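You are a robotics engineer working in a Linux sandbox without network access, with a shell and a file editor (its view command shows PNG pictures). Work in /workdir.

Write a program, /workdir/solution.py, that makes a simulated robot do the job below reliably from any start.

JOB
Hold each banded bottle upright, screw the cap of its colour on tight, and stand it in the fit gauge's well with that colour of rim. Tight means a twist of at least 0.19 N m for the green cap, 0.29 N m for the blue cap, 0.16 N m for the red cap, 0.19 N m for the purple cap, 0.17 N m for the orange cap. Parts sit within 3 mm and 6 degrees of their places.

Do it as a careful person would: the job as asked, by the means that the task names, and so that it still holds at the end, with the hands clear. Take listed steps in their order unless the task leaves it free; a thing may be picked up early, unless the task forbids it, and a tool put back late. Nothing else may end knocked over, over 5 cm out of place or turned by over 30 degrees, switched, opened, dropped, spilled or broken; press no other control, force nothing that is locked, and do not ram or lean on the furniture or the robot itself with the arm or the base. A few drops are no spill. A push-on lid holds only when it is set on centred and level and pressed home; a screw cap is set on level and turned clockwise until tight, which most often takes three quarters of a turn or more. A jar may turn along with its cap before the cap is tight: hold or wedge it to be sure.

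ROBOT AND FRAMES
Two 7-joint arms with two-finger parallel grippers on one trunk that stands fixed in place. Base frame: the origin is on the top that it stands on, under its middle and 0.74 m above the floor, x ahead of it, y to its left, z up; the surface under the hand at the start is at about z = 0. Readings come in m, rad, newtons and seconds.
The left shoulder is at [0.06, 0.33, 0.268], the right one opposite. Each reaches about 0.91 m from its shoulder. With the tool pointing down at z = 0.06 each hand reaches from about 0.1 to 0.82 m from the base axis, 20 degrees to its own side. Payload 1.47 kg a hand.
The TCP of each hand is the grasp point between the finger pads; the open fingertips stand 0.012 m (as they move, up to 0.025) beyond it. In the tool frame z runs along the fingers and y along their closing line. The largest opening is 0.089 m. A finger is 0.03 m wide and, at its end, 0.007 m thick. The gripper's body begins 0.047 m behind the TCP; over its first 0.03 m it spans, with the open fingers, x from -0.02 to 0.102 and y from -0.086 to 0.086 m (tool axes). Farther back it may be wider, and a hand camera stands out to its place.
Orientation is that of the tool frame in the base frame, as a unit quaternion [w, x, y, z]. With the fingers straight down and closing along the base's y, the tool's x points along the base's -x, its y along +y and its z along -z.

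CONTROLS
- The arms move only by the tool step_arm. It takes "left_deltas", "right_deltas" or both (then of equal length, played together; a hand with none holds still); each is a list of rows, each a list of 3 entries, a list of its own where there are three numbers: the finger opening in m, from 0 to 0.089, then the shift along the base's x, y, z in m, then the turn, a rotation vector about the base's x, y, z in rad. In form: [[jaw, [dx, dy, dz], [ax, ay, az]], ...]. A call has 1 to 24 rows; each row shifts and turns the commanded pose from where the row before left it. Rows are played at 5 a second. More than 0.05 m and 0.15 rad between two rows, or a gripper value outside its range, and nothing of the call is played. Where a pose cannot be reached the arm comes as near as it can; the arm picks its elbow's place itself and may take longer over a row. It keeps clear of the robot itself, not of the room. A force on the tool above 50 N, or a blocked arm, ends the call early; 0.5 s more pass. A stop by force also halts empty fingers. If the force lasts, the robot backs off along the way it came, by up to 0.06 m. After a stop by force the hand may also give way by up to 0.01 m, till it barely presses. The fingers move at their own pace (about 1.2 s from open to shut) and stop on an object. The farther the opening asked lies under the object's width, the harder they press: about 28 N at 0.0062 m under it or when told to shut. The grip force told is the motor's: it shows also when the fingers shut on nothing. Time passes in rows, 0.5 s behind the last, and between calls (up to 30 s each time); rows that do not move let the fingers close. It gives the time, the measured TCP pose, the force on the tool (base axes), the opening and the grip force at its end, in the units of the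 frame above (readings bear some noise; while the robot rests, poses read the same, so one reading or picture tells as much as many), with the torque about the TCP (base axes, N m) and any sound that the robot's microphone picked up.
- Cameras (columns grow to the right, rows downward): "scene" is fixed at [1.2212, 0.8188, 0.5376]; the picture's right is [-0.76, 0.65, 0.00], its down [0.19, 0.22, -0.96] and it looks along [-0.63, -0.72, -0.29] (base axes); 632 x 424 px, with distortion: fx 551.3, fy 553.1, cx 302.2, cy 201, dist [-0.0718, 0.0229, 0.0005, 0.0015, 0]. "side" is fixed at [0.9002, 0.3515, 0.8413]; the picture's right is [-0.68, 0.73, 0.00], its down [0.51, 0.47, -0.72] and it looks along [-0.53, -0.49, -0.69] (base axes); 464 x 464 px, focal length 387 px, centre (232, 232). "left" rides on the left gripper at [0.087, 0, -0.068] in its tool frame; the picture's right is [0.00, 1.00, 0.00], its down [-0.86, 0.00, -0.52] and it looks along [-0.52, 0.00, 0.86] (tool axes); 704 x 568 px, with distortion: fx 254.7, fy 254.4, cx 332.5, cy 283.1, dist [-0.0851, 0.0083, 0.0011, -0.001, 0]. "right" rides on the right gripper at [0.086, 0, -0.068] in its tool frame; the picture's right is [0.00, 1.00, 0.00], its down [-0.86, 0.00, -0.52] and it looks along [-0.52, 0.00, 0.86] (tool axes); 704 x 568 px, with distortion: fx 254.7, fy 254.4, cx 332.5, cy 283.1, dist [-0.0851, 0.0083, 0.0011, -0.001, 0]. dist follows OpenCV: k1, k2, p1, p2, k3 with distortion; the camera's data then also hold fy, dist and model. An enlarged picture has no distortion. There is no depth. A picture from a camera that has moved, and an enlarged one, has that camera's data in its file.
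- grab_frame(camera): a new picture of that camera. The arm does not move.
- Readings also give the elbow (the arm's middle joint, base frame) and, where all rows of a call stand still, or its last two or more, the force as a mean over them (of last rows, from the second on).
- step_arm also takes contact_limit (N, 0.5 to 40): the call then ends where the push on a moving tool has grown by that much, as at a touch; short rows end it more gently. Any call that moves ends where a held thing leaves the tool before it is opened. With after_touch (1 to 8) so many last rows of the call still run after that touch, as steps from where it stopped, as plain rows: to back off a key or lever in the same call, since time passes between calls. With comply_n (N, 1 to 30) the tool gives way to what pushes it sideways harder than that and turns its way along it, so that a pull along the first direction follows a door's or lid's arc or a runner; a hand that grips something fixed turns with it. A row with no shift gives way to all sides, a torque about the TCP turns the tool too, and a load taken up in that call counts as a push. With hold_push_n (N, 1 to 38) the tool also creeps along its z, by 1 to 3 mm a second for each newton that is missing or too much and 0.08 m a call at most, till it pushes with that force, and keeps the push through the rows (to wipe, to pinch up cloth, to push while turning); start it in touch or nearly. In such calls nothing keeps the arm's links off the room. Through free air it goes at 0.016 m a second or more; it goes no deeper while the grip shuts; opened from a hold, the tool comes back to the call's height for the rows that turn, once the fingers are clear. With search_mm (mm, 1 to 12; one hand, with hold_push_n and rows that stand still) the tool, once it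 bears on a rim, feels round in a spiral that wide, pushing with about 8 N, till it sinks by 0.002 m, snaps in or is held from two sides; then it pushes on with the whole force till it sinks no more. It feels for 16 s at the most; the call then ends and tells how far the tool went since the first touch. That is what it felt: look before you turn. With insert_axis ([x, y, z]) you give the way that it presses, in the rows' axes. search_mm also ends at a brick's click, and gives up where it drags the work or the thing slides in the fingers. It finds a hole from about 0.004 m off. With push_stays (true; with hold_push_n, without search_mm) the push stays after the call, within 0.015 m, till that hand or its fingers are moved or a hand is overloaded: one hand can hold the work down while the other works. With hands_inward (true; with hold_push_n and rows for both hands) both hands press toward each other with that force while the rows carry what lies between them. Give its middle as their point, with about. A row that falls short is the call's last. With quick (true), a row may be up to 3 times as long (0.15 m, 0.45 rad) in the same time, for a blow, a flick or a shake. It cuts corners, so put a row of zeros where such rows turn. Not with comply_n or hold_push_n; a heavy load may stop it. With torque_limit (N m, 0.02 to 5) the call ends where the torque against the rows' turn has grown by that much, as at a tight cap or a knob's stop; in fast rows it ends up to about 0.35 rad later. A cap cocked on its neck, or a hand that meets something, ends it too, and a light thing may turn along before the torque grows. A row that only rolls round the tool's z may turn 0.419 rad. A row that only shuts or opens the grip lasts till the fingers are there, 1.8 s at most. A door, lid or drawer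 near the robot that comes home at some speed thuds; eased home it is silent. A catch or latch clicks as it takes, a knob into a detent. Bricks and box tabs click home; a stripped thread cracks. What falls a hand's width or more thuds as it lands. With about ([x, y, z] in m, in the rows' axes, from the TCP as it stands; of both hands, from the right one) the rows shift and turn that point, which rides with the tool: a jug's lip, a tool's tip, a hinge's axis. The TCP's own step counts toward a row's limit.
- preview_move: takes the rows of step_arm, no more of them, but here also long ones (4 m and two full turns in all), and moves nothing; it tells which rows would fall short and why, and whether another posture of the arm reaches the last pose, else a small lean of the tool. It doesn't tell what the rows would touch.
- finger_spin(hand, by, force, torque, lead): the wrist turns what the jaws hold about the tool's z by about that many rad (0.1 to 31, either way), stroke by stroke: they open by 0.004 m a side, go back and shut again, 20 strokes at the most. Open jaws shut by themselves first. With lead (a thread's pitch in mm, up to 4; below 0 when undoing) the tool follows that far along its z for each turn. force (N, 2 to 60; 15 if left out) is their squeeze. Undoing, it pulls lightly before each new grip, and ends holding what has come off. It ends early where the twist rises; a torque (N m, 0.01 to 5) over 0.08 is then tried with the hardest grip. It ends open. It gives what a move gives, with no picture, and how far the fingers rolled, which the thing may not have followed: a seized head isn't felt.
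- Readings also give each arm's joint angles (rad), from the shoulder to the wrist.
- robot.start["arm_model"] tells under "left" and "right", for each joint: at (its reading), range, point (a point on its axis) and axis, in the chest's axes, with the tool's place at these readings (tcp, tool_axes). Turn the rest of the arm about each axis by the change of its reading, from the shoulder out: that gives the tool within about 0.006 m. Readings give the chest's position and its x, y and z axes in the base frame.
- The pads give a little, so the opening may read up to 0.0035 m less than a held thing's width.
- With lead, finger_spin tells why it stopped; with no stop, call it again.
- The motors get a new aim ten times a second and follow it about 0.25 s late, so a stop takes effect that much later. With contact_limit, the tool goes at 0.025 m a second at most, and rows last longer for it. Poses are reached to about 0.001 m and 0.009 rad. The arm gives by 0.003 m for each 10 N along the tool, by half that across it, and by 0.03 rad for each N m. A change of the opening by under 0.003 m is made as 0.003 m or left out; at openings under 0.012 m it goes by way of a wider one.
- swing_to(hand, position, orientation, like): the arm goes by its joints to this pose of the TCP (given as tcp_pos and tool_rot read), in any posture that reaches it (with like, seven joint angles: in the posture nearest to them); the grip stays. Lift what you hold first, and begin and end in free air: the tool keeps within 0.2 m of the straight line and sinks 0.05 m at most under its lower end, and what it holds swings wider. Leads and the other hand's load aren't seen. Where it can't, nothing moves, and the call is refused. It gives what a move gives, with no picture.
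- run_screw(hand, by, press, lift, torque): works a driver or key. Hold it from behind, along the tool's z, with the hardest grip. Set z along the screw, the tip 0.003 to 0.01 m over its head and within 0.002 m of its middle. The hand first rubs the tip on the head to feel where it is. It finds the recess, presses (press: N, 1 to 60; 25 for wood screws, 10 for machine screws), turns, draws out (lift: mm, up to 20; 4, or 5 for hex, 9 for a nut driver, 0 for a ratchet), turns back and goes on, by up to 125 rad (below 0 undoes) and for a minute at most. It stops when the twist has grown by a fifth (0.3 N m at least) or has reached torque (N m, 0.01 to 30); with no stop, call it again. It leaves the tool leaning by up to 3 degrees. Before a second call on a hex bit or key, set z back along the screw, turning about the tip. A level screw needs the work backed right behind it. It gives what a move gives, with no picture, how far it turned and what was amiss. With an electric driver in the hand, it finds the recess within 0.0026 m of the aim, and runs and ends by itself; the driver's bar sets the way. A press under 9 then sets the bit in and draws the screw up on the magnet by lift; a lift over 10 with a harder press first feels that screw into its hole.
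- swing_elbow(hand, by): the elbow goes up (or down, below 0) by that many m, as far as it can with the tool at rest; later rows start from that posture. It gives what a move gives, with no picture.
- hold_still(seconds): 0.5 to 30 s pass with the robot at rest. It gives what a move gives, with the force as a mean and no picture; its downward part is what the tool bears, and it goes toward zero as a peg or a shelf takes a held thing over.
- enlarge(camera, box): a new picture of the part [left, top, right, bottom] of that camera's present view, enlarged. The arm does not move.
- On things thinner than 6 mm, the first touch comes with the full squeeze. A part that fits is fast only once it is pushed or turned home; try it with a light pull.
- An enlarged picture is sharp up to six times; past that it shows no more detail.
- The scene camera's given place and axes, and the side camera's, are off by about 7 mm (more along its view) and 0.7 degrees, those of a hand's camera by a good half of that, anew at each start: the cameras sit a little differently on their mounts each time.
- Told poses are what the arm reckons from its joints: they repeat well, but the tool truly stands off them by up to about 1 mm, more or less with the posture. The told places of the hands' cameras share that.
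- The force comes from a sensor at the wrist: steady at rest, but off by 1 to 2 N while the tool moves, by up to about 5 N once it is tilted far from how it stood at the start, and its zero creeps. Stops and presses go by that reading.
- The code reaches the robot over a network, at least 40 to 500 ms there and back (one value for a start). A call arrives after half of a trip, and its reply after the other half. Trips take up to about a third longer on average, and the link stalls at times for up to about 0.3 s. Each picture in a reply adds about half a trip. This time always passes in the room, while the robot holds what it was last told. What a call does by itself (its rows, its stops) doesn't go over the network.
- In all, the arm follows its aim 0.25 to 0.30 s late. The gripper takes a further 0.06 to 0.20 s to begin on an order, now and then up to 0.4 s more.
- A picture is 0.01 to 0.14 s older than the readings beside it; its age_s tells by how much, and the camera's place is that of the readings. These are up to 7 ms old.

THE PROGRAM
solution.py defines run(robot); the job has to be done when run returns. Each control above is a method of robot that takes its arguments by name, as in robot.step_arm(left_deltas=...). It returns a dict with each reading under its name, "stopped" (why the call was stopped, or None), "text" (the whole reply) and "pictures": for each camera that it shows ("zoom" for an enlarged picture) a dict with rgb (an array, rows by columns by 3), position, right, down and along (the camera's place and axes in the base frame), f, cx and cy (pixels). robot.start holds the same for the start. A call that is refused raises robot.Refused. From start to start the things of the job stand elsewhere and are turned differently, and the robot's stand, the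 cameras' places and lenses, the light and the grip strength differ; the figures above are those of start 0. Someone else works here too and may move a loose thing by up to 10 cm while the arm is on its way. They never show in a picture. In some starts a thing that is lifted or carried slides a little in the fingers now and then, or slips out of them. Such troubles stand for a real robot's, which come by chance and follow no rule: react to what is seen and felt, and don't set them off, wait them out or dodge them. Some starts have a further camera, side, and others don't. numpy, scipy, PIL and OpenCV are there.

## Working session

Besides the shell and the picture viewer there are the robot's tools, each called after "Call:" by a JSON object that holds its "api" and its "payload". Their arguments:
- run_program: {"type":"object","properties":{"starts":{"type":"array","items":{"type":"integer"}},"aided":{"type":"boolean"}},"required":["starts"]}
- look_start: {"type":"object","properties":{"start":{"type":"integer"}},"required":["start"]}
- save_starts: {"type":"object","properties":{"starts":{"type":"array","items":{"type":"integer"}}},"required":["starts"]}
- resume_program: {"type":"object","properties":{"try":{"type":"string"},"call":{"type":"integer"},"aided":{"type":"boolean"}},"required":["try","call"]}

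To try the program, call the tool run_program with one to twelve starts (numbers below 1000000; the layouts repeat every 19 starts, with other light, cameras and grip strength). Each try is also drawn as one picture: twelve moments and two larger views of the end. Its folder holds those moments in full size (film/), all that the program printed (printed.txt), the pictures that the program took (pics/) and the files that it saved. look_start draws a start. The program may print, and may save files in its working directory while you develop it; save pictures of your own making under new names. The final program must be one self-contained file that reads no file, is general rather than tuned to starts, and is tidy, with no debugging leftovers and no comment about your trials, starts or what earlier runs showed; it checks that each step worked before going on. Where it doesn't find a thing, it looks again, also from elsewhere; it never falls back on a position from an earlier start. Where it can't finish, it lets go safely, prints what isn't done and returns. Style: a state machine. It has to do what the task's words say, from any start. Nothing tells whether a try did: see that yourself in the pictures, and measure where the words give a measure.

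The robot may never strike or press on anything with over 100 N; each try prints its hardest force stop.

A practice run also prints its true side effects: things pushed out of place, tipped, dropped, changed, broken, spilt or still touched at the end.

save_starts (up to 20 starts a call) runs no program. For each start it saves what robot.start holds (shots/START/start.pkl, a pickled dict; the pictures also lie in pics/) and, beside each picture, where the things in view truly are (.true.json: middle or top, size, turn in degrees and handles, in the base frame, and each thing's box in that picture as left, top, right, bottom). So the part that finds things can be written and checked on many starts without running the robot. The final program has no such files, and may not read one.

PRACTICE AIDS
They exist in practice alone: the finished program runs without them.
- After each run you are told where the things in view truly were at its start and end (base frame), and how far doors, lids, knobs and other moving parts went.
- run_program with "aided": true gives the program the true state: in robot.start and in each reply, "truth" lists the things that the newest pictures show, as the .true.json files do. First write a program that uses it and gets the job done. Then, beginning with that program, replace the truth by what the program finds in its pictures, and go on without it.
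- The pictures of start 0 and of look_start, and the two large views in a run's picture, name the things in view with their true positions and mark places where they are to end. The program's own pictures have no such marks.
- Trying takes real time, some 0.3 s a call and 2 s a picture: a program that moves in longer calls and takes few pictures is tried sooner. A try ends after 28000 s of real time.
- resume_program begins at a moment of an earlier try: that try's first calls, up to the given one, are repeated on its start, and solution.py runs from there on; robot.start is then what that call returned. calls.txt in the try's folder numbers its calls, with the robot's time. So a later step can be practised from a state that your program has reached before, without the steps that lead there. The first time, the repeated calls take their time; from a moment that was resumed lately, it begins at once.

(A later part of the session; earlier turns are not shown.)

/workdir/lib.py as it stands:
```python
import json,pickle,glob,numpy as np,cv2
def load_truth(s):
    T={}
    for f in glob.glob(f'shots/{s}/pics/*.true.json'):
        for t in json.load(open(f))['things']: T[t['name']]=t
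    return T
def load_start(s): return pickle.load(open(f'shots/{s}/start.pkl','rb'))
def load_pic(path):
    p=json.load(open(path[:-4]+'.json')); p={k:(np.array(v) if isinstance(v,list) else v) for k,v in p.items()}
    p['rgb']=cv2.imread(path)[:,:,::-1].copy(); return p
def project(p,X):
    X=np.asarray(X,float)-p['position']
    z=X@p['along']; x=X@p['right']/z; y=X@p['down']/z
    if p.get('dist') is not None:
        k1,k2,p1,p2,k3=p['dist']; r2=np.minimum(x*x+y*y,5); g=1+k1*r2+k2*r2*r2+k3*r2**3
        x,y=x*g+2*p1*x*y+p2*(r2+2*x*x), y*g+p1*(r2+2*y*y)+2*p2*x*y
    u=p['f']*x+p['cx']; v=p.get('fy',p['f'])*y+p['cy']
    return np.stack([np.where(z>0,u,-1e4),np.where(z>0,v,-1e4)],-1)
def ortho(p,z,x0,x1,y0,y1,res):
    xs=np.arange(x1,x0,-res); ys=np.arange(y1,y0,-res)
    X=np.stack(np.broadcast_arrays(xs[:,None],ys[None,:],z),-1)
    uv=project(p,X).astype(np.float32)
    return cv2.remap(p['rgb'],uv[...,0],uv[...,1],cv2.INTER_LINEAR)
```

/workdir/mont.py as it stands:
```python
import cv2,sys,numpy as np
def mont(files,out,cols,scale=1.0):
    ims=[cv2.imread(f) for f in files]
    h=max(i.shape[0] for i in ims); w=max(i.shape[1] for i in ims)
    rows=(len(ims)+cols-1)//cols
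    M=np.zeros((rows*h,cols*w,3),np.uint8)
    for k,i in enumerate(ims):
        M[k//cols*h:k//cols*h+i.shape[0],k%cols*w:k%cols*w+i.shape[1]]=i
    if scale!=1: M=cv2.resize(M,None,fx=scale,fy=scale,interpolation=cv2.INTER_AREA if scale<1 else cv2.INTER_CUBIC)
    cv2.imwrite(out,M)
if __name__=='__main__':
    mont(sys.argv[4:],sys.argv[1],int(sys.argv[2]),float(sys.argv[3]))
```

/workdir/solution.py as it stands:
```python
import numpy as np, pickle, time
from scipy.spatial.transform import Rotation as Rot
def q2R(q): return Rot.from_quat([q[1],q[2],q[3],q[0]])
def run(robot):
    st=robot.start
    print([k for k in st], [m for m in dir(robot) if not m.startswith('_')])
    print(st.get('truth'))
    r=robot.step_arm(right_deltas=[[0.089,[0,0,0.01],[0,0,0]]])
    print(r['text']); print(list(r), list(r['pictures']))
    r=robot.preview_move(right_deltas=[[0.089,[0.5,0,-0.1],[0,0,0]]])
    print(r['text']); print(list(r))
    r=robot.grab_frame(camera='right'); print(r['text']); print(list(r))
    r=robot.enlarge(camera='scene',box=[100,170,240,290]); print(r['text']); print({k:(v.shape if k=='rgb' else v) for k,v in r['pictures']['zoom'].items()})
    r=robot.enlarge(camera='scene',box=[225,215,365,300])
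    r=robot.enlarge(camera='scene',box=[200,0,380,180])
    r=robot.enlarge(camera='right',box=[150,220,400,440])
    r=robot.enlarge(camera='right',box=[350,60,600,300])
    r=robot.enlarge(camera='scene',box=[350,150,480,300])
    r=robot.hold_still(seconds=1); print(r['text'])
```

View /workdir/v/a.png

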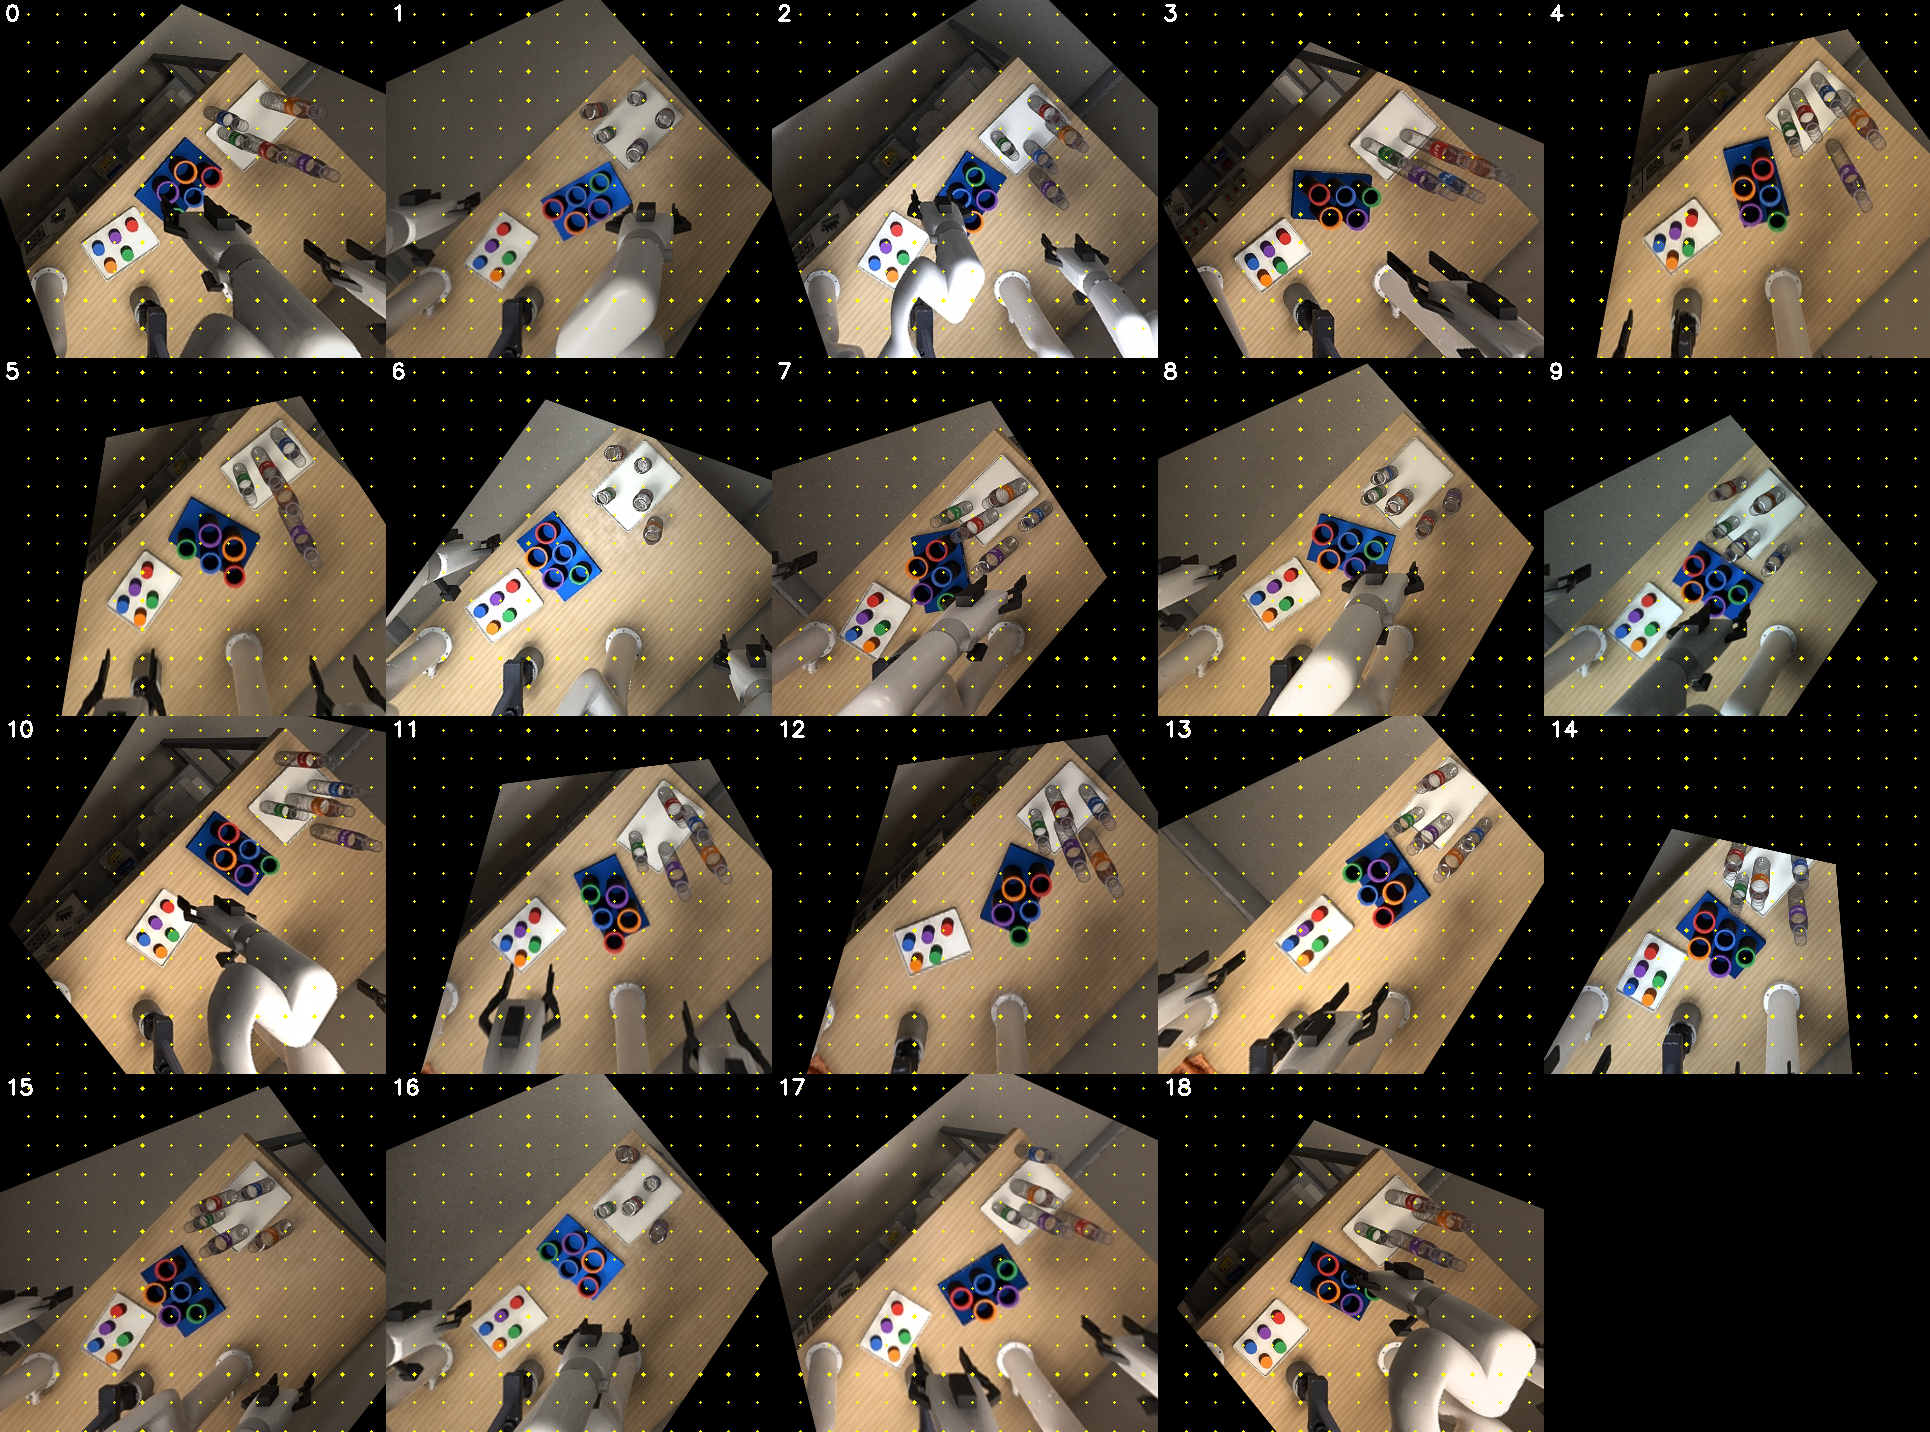

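```bash
cd /workdir; cat > base.py <<'E'
import numpy as np, pickle, time, cv2
from scipy.spatial.transform import Rotation as Rot
from scipy.optimize import least_squares
np.set_printoptions(precision=4,suppress=True,linewidth=200)
def q2R(q): return Rot.from_quat([q[1],q[2],q[3],q[0]]).as_matrix()
def R2q(R):
    x,y,z,w=Rot.from_matrix(R).as_quat(); return [float(w),float(x),float(y),float(z)]
def rv(v): return Rot.from_rotvec(v).as_matrix()
def logR(R): return Rot.from_matrix(R).as_rotvec()
def toolR(yaw,tilt=0.0,roll=0.0):
    "tilt from straight down towards heading yaw; roll 0: camera on the heading/upper side"
    R0=np.array([[1,0,0],[0,-1,0],[0,0,-1.]])
    return rv([0,0,yaw])@rv([0,-tilt,0])@R0@rv([0,0,roll])
class Kin:
    def __init__(s,st,hand):
        m=st['arm_model'][hand]; c=np.array(st['chest position'])
        s.at=np.array(m['at']); s.rng=np.array(m['range']); s.pt=np.array(m['point'])+c; s.ax=np.array(m['axis']); s.ax/=np.linalg.norm(s.ax,axis=1)[:,None]
        s.tcp=np.array(m['tcp'])+c; s.R=np.array(m['tool_axes']).T
    def fk(s,q):
        R=np.eye(3); t=np.zeros(3); P=[];A=[]
        for i in range(7):
            p=R@s.pt[i]+t; a=R@s.ax[i]; P.append(p);A.append(a)
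            Q=cv2.Rodrigues(a*(q[i]-s.at[i]))[0]; R=Q@R; t=Q@(t-p)+p
        return R@s.tcp+t,R@s.R,np.array(P),np.array(A)
    def ik(s,pos,R,q0,qn=None,it=200):
        q=np.array(q0,float); qn=q.copy() if qn is None else np.array(qn)
        for k in range(it):
            p,Rc,P,A=s.fk(q); e=np.r_[pos-p,0.3*logR(R@Rc.T)]
            J=np.vstack([np.cross(A,p-P).T,0.3*A.T])
            Ji=J.T@np.linalg.inv(J@J.T+1e-4*np.eye(6))
            n=np.zeros(7); n[2]=qn[2]-q[2]
            dq=Ji@e+(np.eye(7)-np.linalg.pinv(J)@J)@n*(0.5 if k<it-20 else 0)
            dq*=min(1,0.3/np.abs(dq).max()); q=np.clip(q+dq,s.rng[:,0]+.03,s.rng[:,1]-.03)
            if np.abs(dq).max()<1e-4: break
        return q,np.linalg.norm(e)
class Bot:
    def __init__(s,robot):
        s.r=robot; s.last=robot.start; s.jaw={h:min(0.089,robot.start[h+'_finger_gap']) for h in('left','right')}
        s.kin={h:Kin(robot.start,h) for h in('left','right')} if 'arm_model' in robot.start else None
        s.truth={}; s.note(robot.start)
    def note(s,r):
        if 'left_tcp_pos' in r: s.last=r
        for t in r.get('truth',[]) or []: s.truth[t['name']]=t
        return r
    def pos(s,h): return np.array(s.last[h+'_tcp_pos'])
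    def R(s,h): return q2R(s.last[h+'_tool_rot'])
    def q(s,h): return np.array(s.last[h+'_joint angles'])
    def show(s,h,tag=''):
        r=s.last; extra=[l for l in r['text'].split('\n') if not l.startswith(('left_','right_','chest','time','right joints','left joints'))]
        print(f"[{r['time']:.1f}] {tag} {h[0]} p",s.pos(h),'z',s.R(h)[:,2].round(3),'F',r[h+'_wrist_force'],'T',r[h+'_wrist_torque'],'gap',r[h+'_finger_gap'],r[h+'_grip_force'],'q',s.q(h).round(2),r['stopped'] or '',extra or '')
    def rows(s,h,rows,**kw):
        for i in range(0,len(rows),24):
            r=s.note(s.r.step_arm(**{h+'_deltas':rows[i:i+24]},**kw))
            if r['stopped']: break
        return r
    def move(s,h,pos=None,R=None,jaw=None,v=0.04,w=0.12,**kw):
        if jaw is not None: s.jaw[h]=jaw
        d=np.zeros(3) if pos is None else np.array(pos)-s.pos(h); a=np.zeros(3) if R is None else logR(R@s.R(h).T)
        n=max(1,int(np.ceil(max(np.linalg.norm(d)/v,np.linalg.norm(a)/w))))
        return s.rows(h,[[s.jaw[h],(d/n).tolist(),(a/n).tolist()]]*n,**kw)
    def grip(s,h,jaw,n=1):
        s.jaw[h]=jaw; return s.rows(h,[[jaw,[0,0,0],[0,0,0]]]*n)
    def swing(s,h,pos,R,seed):
        q,e=s.kin[h].ik(np.array(pos),R,seed)
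        print('ik',q.round(2),round(e,4))
        return s.note(s.r.swing_to(hand=h,position=[float(x) for x in pos],orientation=R2q(R),like=q.tolist()))
    def pic(s,cam): return s.note(s.r.grab_frame(camera=cam))['pictures'][cam]
    def zoom(s,cam,P,X,size):
        X=np.array(X)-P['position']; z=X@P['along']; u=P['cx']+P['f']*(X@P['right'])/z; v=P['cy']+P['f']*(X@P['down'])/z; h=P['f']*size/z/2
        H,W=P['rgb'].shape[:2]
        box=[int(max(0,u-h*W/H)),int(max(0,v-h)),int(min(W,u+h*W/H)),int(min(H,v+h))]
        return s.note(s.r.enlarge(camera=cam,box=box))['pictures']['zoom']
E
cat > e1.py <<'E'
def run(robot):
    b=Bot(robot); S=robot.start['pictures']['scene']
    print(b.kin['left'].fk(b.q('left'))[:2])
    h='left'
    p=np.array([0.55,0.2,0.3]); view=p-S['position']; yaw=np.arctan2(view[1],view[0])
    print(yaw)
    b.swing(h,p,toolR(yaw+np.pi/2),[0.2,0,0,1.2,0,1.2,0]); b.show(h)
    b.zoom('scene',S,p+[0,0,0.06],0.22)
    b.zoom('scene',S,p+[0,0,0.15],0.45)
    b.move(h,R=toolR(yaw+np.pi)); b.show(h)
    b.zoom('scene',S,p+[0,0,0.06],0.22)
    b.grip(h,0.05); b.show(h); b.zoom('scene',S,p+[0,0,0.06],0.22)
    b.grip(h,0.04); b.show(h); b.zoom('scene',S,p+[0,0,0.06],0.22)
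    b.move(h,R=toolR(yaw+np.pi/2)); b.show(h)
    b.zoom('scene',S,p+[0,0,0.06],0.22)
    h='right'
    b.swing(h,[0.4,-0.33,0.35],toolR(0),[0,0,0,1.2,0,1.2,0]); b.show(h)
    for P,yaw,t in [([0.6,-0.4,0.3],-0.1,0.3),([0.85,-0.45,0.25],-0.15,0.9),([0.4,-0.2,0.3],0.4,0),([0.25,0.0,0.3],1,0),([0.12,0.15,0.2],1.4,0),([0.25,0.0,0.3],1,0),([0.4,-0.33,0.35],0,0)]:
        b.move(h,P,toolR(yaw,t)); b.show(h,str(P))
        b.pic('right')
    b.pic('scene')
E
cat base.py e1.py > solution.py
```

```text
(no output)
```

Call:
{"api": "run_program", "payload": {"starts": [1], "aided": true}}

```text
start 1: the program ran to its end; ended at 36 s after 27 calls; force stops 0; side effects: none; picture: runs/003_start1/film.png
truly, at the start (base frame, m): fit gauge middle [0.349, -0.199, 0.027], turned 120.0 degrees; green banded bottle middle [0.585, -0.278, 0.065], turned 135.0 degrees; blue banded bottle middle [0.706, -0.381, 0.073], turned -64.0 degrees; red banded bottle middle [0.664, -0.245, 0.075], turned 49.0 degrees; purple banded bottle middle [0.538, -0.384, 0.083], turned -75.0 degrees; orange banded bottle middle [0.642, -0.474, 0.085], turned 146.0 degrees; green cap middle [0.156, 0.064, 0.013], turned 55.0 degrees; blue cap middle [0.14, 0.163, 0.013], turned 55.0 degrees; red cap middle [0.255, 0.082, 0.013], turned 55.0 degrees; purple cap middle [0.197, 0.122, 0.013], turned 55.0 degrees; orange cap middle [0.099, 0.104, 0.013], turned 55.0 degrees; bottle tray middle [0.612, -0.371, 0.006], turned 135.0 degrees; cap tray middle [0.177, 0.093, 0.006], turned 145.0 degrees
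truly, at the end (base frame, m): fit gauge middle [0.349, -0.199, 0.027], turned 120.0 degrees; green banded bottle middle [0.585, -0.278, 0.065], turned 135.0 degrees; blue banded bottle middle [0.706, -0.381, 0.073], turned -64.0 degrees; red banded bottle middle [0.664, -0.245, 0.075], turned 49.0 degrees; purple banded bottle middle [0.538, -0.384, 0.083], turned -75.0 degrees; orange banded bottle middle [0.642, -0.474, 0.085], turned 146.0 degrees; green cap middle [0.156, 0.064, 0.013], turned 55.0 degrees; blue cap middle [0.14, 0.163, 0.013], turned 55.0 degrees; red cap middle [0.255, 0.082, 0.013], turned 55.0 degrees; purple cap middle [0.197, 0.122, 0.013], turned 55.0 degrees; orange cap middle [0.099, 0.104, 0.013], turned 55.0 degrees; bottle tray middle [0.612, -0.371, 0.006], turned 135.0 degrees
4626, 0.0248, 0.2832]), array([[-1.    , -0.0009, -0.0004],
       [-0.0009,  1.    ,  0.0007],
       [ 0.0004,  0.0007, -1.    ]]))
-2.8987431029023534
ik [ 0.26  0.09  0.    1.72 -0.    1.33 -1.07] 0.0
[2.5]  l p [0.5502 0.2001 0.2996] z [-0.001 -0.004 -1.   ] F [0.3, 0.2, 0.2] T [-0.03, 0.04, 0.0] gap 0.0888 0.0 q [ 0.26  0.1   0.    1.72  0.    1.32 -1.07]  
[6.5]  l p [0.5501 0.2003 0.2998] z [-0.004  0.002 -1.   ] F [-0.2, 0.3, 0.2] T [-0.05, -0.04, 0.0] gap 0.0888 0.0 q [ 0.3   0.1  -0.05  1.72  0.    1.33  0.5 ]  
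[8.2]  l p [0.5501 0.2001 0.2997] z [-0.004  0.002 -1.   ] F [0.0, 0.3, 0.1] T [-0.06, 0.0, 0.0] gap 0.05 0.1 q [ 0.3   0.1  -0.05  1.72  0.    1.33  0.5 ]  
[9.5]  l p [0.5501 0.2002 0.2996] z [-0.004  0.002 -1.   ] F [0.1, 0.6, 0.1] T [-0.08, 0.01, 0.0] gap 0.04 0.0 q [ 0.3   0.1  -0.05  1.72  0.    1.33  0.5 ]  
[13.2]  l p [0.5499 0.1997 0.2998] z [-0.002  0.001 -1.   ] F [0.4, 0.1, 0.2] T [-0.01, 0.06, 0.0] gap 0.04 0.0 q [ 0.24  0.09  0.03  1.72 -0.    1.33 -1.07]  
ik [-0.   -0.46 -0.    2.13 -0.    1.47 -0.  ] 0.0
[17.3]  r p [ 0.4001 -0.3299  0.3494] z [-0.     0.004 -1.   ] F [-0.1, 0.1, 0.4] T [-0.03, -0.02, -0.01] gap 0.0888 0.1 q [ 0.   -0.46 -0.    2.14  0.    1.47 -0.  ]  
[19.3] [0.6, -0.4, 0.3] r p [ 0.5995 -0.3999  0.3003] z [ 0.289 -0.037 -0.957] F [0.2, 0.3, -0.2] T [-0.04, 0.03, -0.01] gap 0.0888 0.0 q [-0.06 -0.   -0.07  1.93 -0.    0.92 -0.02]  
[21.8] [0.85, -0.45, 0.25] r p [ 0.85   -0.4511  0.2495] z [ 0.778 -0.116 -0.618] F [-0.2, 0.1, 0.0] T [0.01, -0.02, 0.01] gap 0.0888 0.0 q [-0.12  0.69 -0.03  1.44  0.1   0.1  -0.09]  
[25.4] [0.4, -0.2, 0.3] r p [ 0.4005 -0.1996  0.3011] z [ 0.006  0.001 -1.   ] F [-0.2, 0.4, 0.2] T [-0.06, -0.02, -0.01] gap 0.0888 0.0 q [ 0.17 -0.4   0.17  2.22  0.07  1.31 -0.09]  
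[27.9] [0.25, 0.0, 0.3] r p [ 0.2499 -0.0006  0.2995] z [-0.01  -0.003 -1.   ] F [0.3, 0.0, 0.1] T [0.0, 0.05, 0.0] gap 0.0888 0.1 q [ 0.47 -0.38  0.48  2.16  0.18  1.33 -0.13]  
[30.1] [0.12, 0.15, 0.2] r p [0.1195 0.1504 0.2003] z [ 0.005  0.004 -1.   ] F [0.4, 0.4, -0.1] T [-0.07, 0.06, -0.01] gap 0.0888 0.1 q [ 0.65  0.1   0.82  2.04 -0.09  1.03  0.13]  
[32.3] [0.25, 0.0, 0.3] r p [ 0.2504 -0.0006  0.2995] z [ 0.  0. -1.] F [-0.1, 0.0, 0.2] T [-0.01, -0.02, 0.0] gap 0.0888 0.0 q [ 0.46 -0.39  0.5   2.17  0.19  1.32 -0.13]  
[35.2] [0.4, -0.33, 0.35] r p [ 0.4007 -0.3307  0.3495] z [-0.006  0.002 -1.   ] F [0.4, -0.1, 0.0] T [-0.01, 0.03, 0.0] gap 0.0888 0.0 q [ 0.   -0.46 -0.01  2.13 -0.    1.48  0.01]
```

```bash
cd /workdir; cat > t2.py <<'E'
from lib import *
fs=sorted(glob.glob('runs/003_start1/pics/*zoom.png'))
out=[]
for k,f in enumerate(fs):
    p=load_pic(f); c=np.array([0.55,0.2,0.3]); v=c-p['position']; v[2]=0; v/=np.linalg.norm(v); r=np.array([v[1],-v[0],0])
    res=0.0004 if k!=1 else 0.0008
    a=np.arange(-250,300)*res; z=(np.arange(600,0,-1)-100)*res
    X=c+a[None,:,None]*r+z[:,None,None]*np.array([0,0,1])
    uv=project(p,X).astype(np.float32)
    o=cv2.remap(p['rgb'],uv[...,0],uv[...,1],cv2.INTER_LINEAR)[:,:,::-1].copy()
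    o=(255*(o/255.)**0.6).astype(np.uint8)
    for i in range(0,550,50):
        for j in range(0,600,50): cv2.circle(o,(i,j),3 if (i==250 or j==500) else 1,(0,255,255),-1)
    out.append(o)
cv2.imwrite('v/a.png',np.vstack([np.hstack(out[:3]),np.hstack(out[3:6])]))
E
python3 t2.py; python3 mont.py v/b.png 4 0.65 runs/003_start1/pics/0[12]*right.png runs/003_start1/pics/02*scene.png
```

```text
[ WARN:0@0.143] global loadsave.cpp:275 findDecoder imread_('runs/003_start1/pics/02*scene.png'): can't open/read file: check file path/integrity
Traceback (most recent call last):
  File "/workdir/mont.py", line 12, in <module>
    mont(sys.argv[4:],sys.argv[1],int(sys.argv[2]),float(sys.argv[3]))
    ~~~~^^^^^^^^^^^^^^^^^^^^^^^^^^^^^^^^^^^^^^^^^^^^^^^^^^^^^^^^^^^^^^
  File "/workdir/mont.py", line 4, in mont
    h=max(i.shape[0] for i in ims); w=max(i.shape[1] for i in ims)
  File "/workdir/mont.py", line 4, in <genexpr>
    h=max(i.shape[0] for i in ims); w=max(i.shape[1] for i in ims)
          ^^^^^^^
AttributeError: 'NoneType' object has no attribute 'shape'
```

View /workdir/v/a.png

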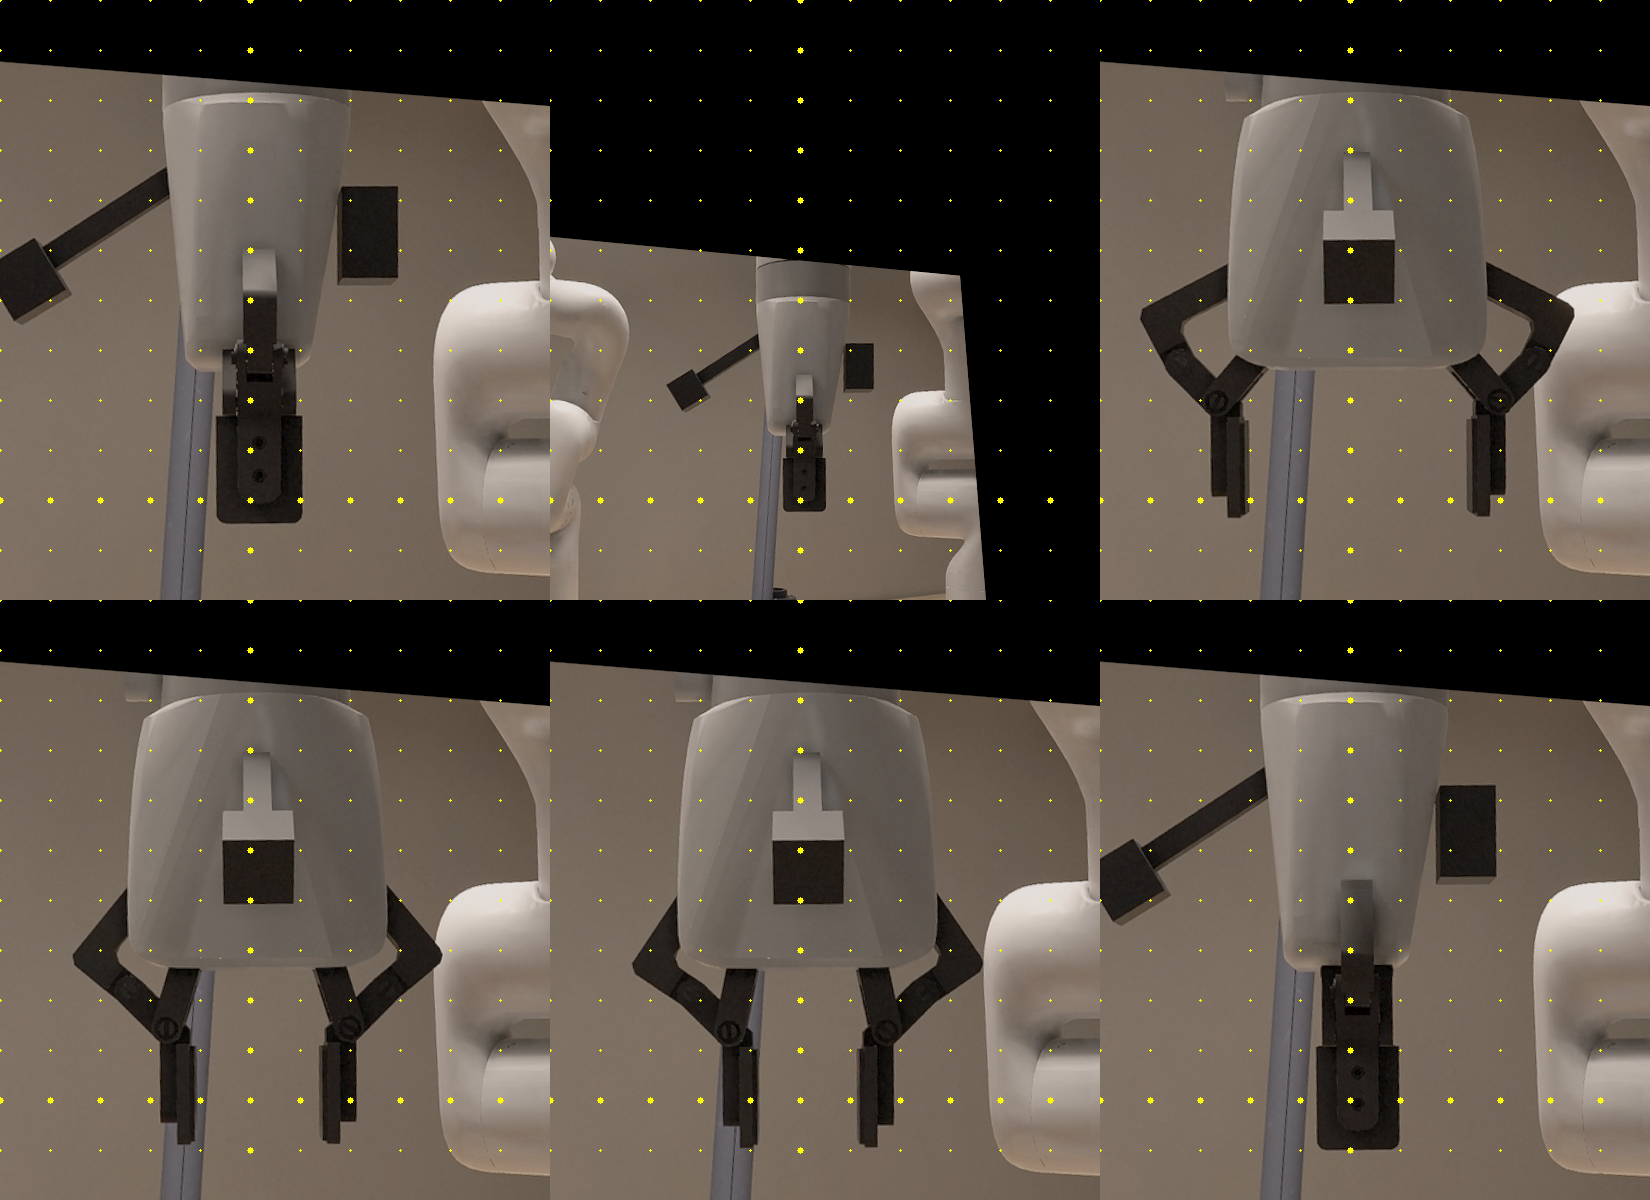

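View /workdir/v/b.png

```text
The path /workdir/v/b.png does not exist. Please provide a valid path.
```

```bash
cd /workdir; ls runs/003_start1/pics/*.png | tr '\n' ' '; cat > t3.py <<'E'
from lib import *
T=load_truth(0)
def grid(o,step=50):
    o=o[:,:,::-1].copy()
    for i in range(0,o.shape[1],step):
        for j in range(0,o.shape[0],step): cv2.circle(o,(i,j),1,(0,255,255),-1)
    return o
def warp(p,X):
    uv=project(p,X).astype(np.float32); return cv2.remap(p['rgb'],uv[...,0],uv[...,1],cv2.INTER_CUBIC)
p=load_pic('runs/002_start0/pics/008_zoom.png'); g=T['fit gauge']; a=np.radians(g['yaw']); u=np.array([np.cos(a),np.sin(a),0]); v=np.array([-np.sin(a),np.cos(a),0])
X=np.array(g['centre'])+[0,0,0.027]+(np.arange(-400,400)*.0004)[None,:,None]*u-(np.arange(-250,250)*.0004)[:,None,None]*v
A=grid(warp(p,X))
p=load_pic('runs/002_start0/pics/004_zoom.png'); B=[]
for c in ['orange','blue','purple','green']:
    t=T[c+' banded bottle']; c=np.array(t['centre']); c[2]=t['foot_top_z'][0]; v=c-p['position']; v[2]=0; v/=np.linalg.norm(v); r=np.array([v[1],-v[0],0])
    X=c+(np.arange(-125,125)*.0004)[None,:,None]*r+(np.arange(450,-50,-1)*.0004)[:,None,None]*np.array([0,0,1])
    B.append(grid((255*(warp(p,X)/255.)**.6).astype(np.uint8),25))
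cv2.imwrite('v/a.png',np.hstack([A]+B))
E
python3 t3.py
```

```text
runs/003_start1/pics/000_left.png runs/003_start1/pics/000_right.png runs/003_start1/pics/000_scene.png runs/003_start1/pics/000_side.png runs/003_start1/pics/002_zoom.png runs/003_start1/pics/003_zoom.png runs/003_start1/pics/006_zoom.png runs/003_start1/pics/008_zoom.png runs/003_start1/pics/010_zoom.png runs/003_start1/pics/013_zoom.png runs/003_start1/pics/017_right.png runs/003_start1/pics/019_right.png runs/003_start1/pics/022_right.png runs/003_start1/pics/024_right.png runs/003_start1/pics/026_right.png runs/003_start1/pics/029_right.png runs/003_start1/pics/031_right.png runs/003_start1/pics/032_scene.png 
```

View /workdir/v/a.png

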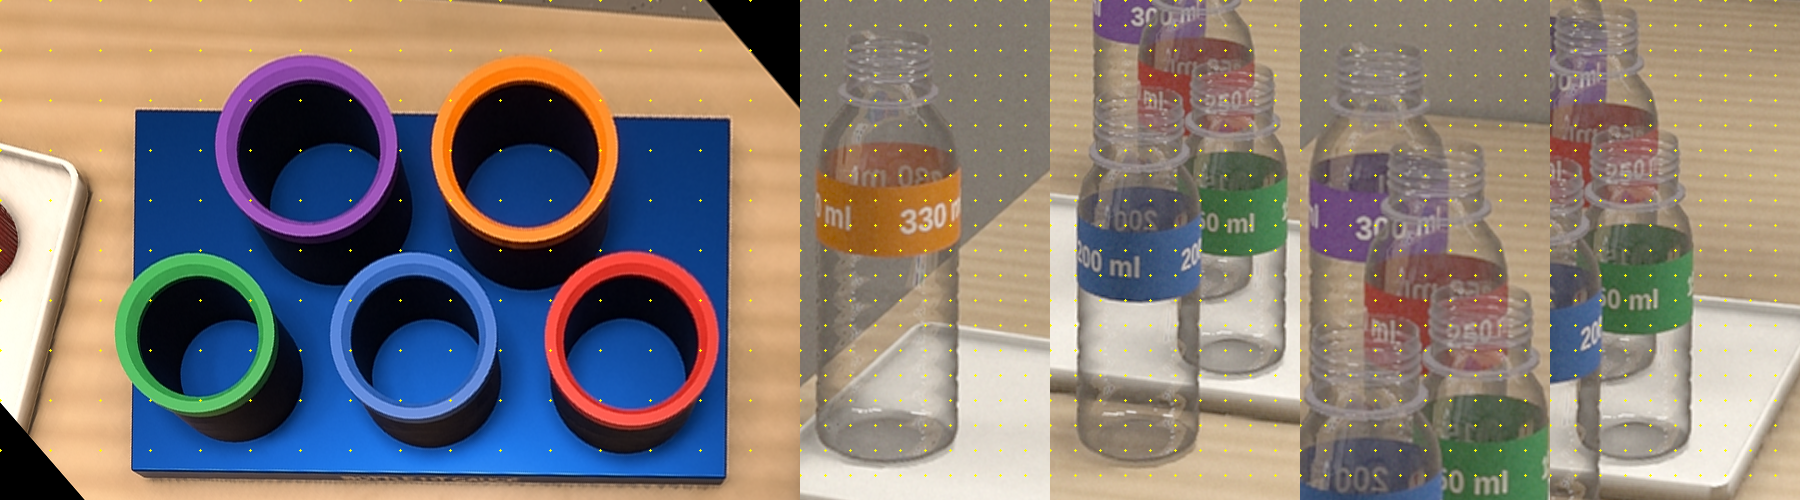

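```bash
cd /workdir; cat > e2.py <<'E'
WELL=dict(green=(-.086,-.037),blue=(0,-.037),red=(.086,-.037),purple=(-.043,.037),orange=(.043,.037))
def az(p): return np.arctan2(p[1]+.33,p[0]-.06)
def run(robot):
    b=Bot(robot); S=robot.start['pictures']['scene']; T=b.truth
    c='green'; bt=T[c+' banded bottle']; Hh=bt['size'][2]; D=bt['size'][0]
    H=np.array([0.40,0.02,0.08]); ly=-np.pi/2
    RL=toolR(ly,np.pi/2-0.1)
    gl=H+[0,0,0.03]-RL[:,2]*0.005
    b.swing('left',gl-RL[:,2]*0.08+[0,0,0.1],RL,[-0.3,0.3,0,1,1.5,1.5,0]); b.show('left')
    b.move('left',gl-RL[:,2]*0.08,RL); b.show('left')
    top=np.array([*bt['centre'][:2],bt['foot_top_z'][1]]); R=toolR(az(top))
    b.swing('right',top+[0,0,0.13],R,[0,0,0,1.2,0,1.2,0]); b.show('right')
    b.grip('right',0.06); b.pic('right')
    b.move('right',top+[0,0,0.005],R,v=0.02); b.show('right')
    b.grip('right',0.0); b.show('right','closed'); b.pic('right')
    b.move('right',top+[0,0,0.14],R); b.show('right','lift'); b.pic('scene'); print(T[c+' banded bottle'])
    R=toolR(az(H))
    b.move('right',H+[0,0,Hh+0.05],R); b.show('right')
    b.move('right',H+[0,0,Hh+0.005],R); b.show('right')
    b.move('left',gl,RL,v=0.02); b.show('left'); b.pic('left'); print(T[c+' banded bottle'])
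    b.grip('left',0.0); b.show('left'); b.show('right')
    b.grip('right',0.06); b.move('right',H+[0,0,Hh+0.08],R); b.pic('left'); b.pic('right'); print(T[c+' banded bottle'])
    cp=np.array(T[c+' cap']['centre']); R=toolR(az(cp))
    b.move('right',cp+[0,0,0.25],R); b.show('right'); b.move('right',cp+[0,0,0.1],R); b.pic('right')
    b.move('right',cp+[0,0,0.017],R,v=0.02); b.show('right')
    b.grip('right',0.0); b.show('right','closed'); b.pic('right'); b.move('right',cp+[0,0,0.25],R); b.show('right');b.pic('scene'); print(T[c+' cap'])
    R=toolR(az(H)); R=rv([0,0,2.6])@R
    b.move('right',H+[0,0,Hh+0.07],toolR(az(H))); b.move('right',R=R); b.show('right')
    b.pic('left'); bt=T[c+' banded bottle']; cap=T[c+' cap']; print(bt,cap)
    d=np.array(bt['centre'])-cap['centre']; d[2]=bt['foot_top_z'][1]-cap['foot_top_z'][0]+0.004
    b.move('right',b.pos('right')+d,R,v=0.02); b.show('right'); b.pic('left'); print(T[c+' cap'])
    b.move('right',b.pos('right')+[0,0,-0.02],v=0.002,contact_limit=4); b.show('right','touch'); b.show('left'); b.pic('left'); print(T[c+' cap'],T[c+' banded bottle'])
    b.zoom('scene',S,H+[0,0,Hh],0.25)
    for k in range(12):
        r=b.rows('right',[[0,[0,0,0],[0,0,-0.1]]]*4,hold_push_n=5,torque_limit=0.25); b.show('right',f'turn{k}'); b.pic('left'); print(T[c+' cap'],T[c+' banded bottle']['yaw'])
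        if r['stopped']: break
    b.zoom('scene',S,H+[0,0,Hh],0.25)
E
cat base.py e2.py > solution.py
```

```text
(no output)
```

Call:
{"api": "run_program", "payload": {"starts": [1], "aided": true}}

```text
start 1: the program ran to its end; ended at 69 s after 60 calls; force stops 0; side effects: test green is still touched; test green cap is still touched; picture: runs/004_start1/film.png
truly, at the start (base frame, m): fit gauge middle [0.349, -0.199, 0.027], turned 120.0 degrees; green banded bottle middle [0.585, -0.278, 0.065], turned 135.0 degrees; blue banded bottle middle [0.706, -0.381, 0.073], turned -64.0 degrees; red banded bottle middle [0.664, -0.245, 0.075], turned 49.0 degrees; purple banded bottle middle [0.538, -0.384, 0.083], turned -75.0 degrees; orange banded bottle middle [0.642, -0.474, 0.085], turned 146.0 degrees; green cap middle [0.156, 0.064, 0.013], turned 55.0 degrees; blue cap middle [0.14, 0.163, 0.013], turned 55.0 degrees; red cap middle [0.255, 0.082, 0.013], turned 55.0 degrees; purple cap middle [0.197, 0.122, 0.013], turned 55.0 degrees; orange cap middle [0.099, 0.104, 0.013], turned 55.0 degrees; bottle tray middle [0.612, -0.371, 0.006], turned 135.0 degrees; cap tray middle [0.177, 0.093, 0.006], turned 145.0 degrees
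truly, at the end (base frame, m): fit gauge middle [0.349, -0.199, 0.027], turned 120.0 degrees; green banded bottle middle [0.4, 0.02, 0.14], turned 175.0 degrees; blue banded bottle middle [0.706, -0.381, 0.073], turned -64.0 degrees; red banded bottle middle [0.664, -0.245, 0.075], turned 49.0 degrees; purple banded bottle middle [0.538, -0.384, 0.083], turned -75.0 degrees; orange banded bottle middle [0.642, -0.474, 0.085], turned 146.0 degrees; green cap middle [0.4, 0.019, 0.197], turned -102.0 degrees; blue cap middle [0.14, 0.163, 0.013], turned 55.0 degrees; red cap middle [0.255, 0.082, 0.013], turned 55.0 degrees; purple cap middle [0.197, 0.122, 0.013], turned 55.0 degrees; orange cap middle [0.099, 0.104, 0.013], turned 55.0 degrees; cap tray middle [0.177, 0.093, 0.006], turned 145.0 degrees
4    0.0192 0.2153] z [-0.001  0.002 -1.   ] F [-0.3, 1.0, 4.6] T [-0.06, -0.01, 0.03] gap 0.0412 23.2 q [ 0.43  0.08  0.38  2.   -0.03  1.08 -0.58]  
{'name': 'green cap', 'centre': [0.4, 0.019, 0.198], 'size': [0.042, 0.042, 0.018], 'yaw': 58.0, 'tilt': 0, 'foot_top_z': [0.189, 0.208]} 175.0
[58.2] turn5 r p [0.3999 0.0192 0.215 ] z [ 0.003  0.004 -1.   ] F [0.3, 0.9, 4.6] T [-0.07, 0.13, 0.02] gap 0.0412 23.6 q [ 0.44  0.07  0.37  2.   -0.03  1.07 -0.18]  
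{'name': 'green cap', 'centre': [0.4, 0.019, 0.198], 'size': [0.042, 0.042, 0.018], 'yaw': 35.0, 'tilt': 1, 'foot_top_z': [0.189, 0.207]} 175.0
[60.0] turn6 r p [0.4003 0.0193 0.2148] z [ 0.001  0.004 -1.   ] F [0.0, 0.1, 5.4] T [-0.14, 0.08, 0.04] gap 0.0412 23.1 q [ 0.45  0.08  0.35  2.   -0.03  1.07  0.22]  
{'name': 'green cap', 'centre': [0.4, 0.019, 0.198], 'size': [0.042, 0.042, 0.018], 'yaw': 12.0, 'tilt': 0, 'foot_top_z': [0.189, 0.207]} 175.0
[61.7] turn7 r p [0.4002 0.019  0.2145] z [-0.     0.004 -1.   ] F [0.5, -0.2, 4.5] T [-0.08, 0.08, 0.04] gap 0.0412 23.2 q [ 0.46  0.08  0.34  2.   -0.02  1.07  0.61]  
{'name': 'green cap', 'centre': [0.4, 0.019, 0.198], 'size': [0.042, 0.042, 0.018], 'yaw': -10.0, 'tilt': 0, 'foot_top_z': [0.188, 0.207]} 175.0
[63.5] turn8 r p [0.4003 0.0188 0.2144] z [ 0.001  0.006 -1.   ] F [-0.3, -0.5, 5.0] T [-0.1, 0.07, 0.04] gap 0.0412 23.5 q [ 0.48  0.07  0.33  2.   -0.02  1.07  1.01]  
{'name': 'green cap', 'centre': [0.4, 0.019, 0.198], 'size': [0.042, 0.042, 0.018], 'yaw': -33.0, 'tilt': 0, 'foot_top_z': [0.188, 0.207]} 175.0
[65.2] turn9 r p [0.4002 0.0187 0.2142] z [-0.001  0.002 -1.   ] F [-0.2, -0.2, 4.5] T [-0.04, -0.03, 0.03] gap 0.0412 23.6 q [ 0.49  0.08  0.31  2.   -0.02  1.07  1.41]  
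{'name': 'green cap', 'centre': [0.4, 0.019, 0.197], 'size': [0.042, 0.042, 0.018], 'yaw': -56.0, 'tilt': 0, 'foot_top_z': [0.188, 0.206]} 175.0
[67.0] turn10 r p [0.3999 0.0187 0.2141] z [ 0.003  0.001 -1.   ] F [-0.2, -1.1, 5.1] T [0.1, 0.09, 0.02] gap 0.0412 23.3 q [ 0.5   0.07  0.3   2.   -0.03  1.07  1.82]  
{'name': 'green cap', 'centre': [0.4, 0.02, 0.197], 'size': [0.042, 0.042, 0.018], 'yaw': -79.0, 'tilt': 0, 'foot_top_z': [0.188, 0.206]} 175.0
[68.7] turn11 r p [0.3998 0.0183 0.2137] z [ 0.001  0.004 -1.   ] F [-0.2, -0.7, 4.7] T [-0.04, 0.02, 0.04] gap 0.0412 23.7 q [ 0.52  0.07  0.29  2.   -0.02  1.06  2.21]  
{'name': 'green cap', 'centre': [0.4, 0.019, 0.197], 'size': [0.042, 0.042, 0.018], 'yaw': -102.0, 'tilt': 0, 'foot_top_z': [0.188, 0.206]} 175.0
```

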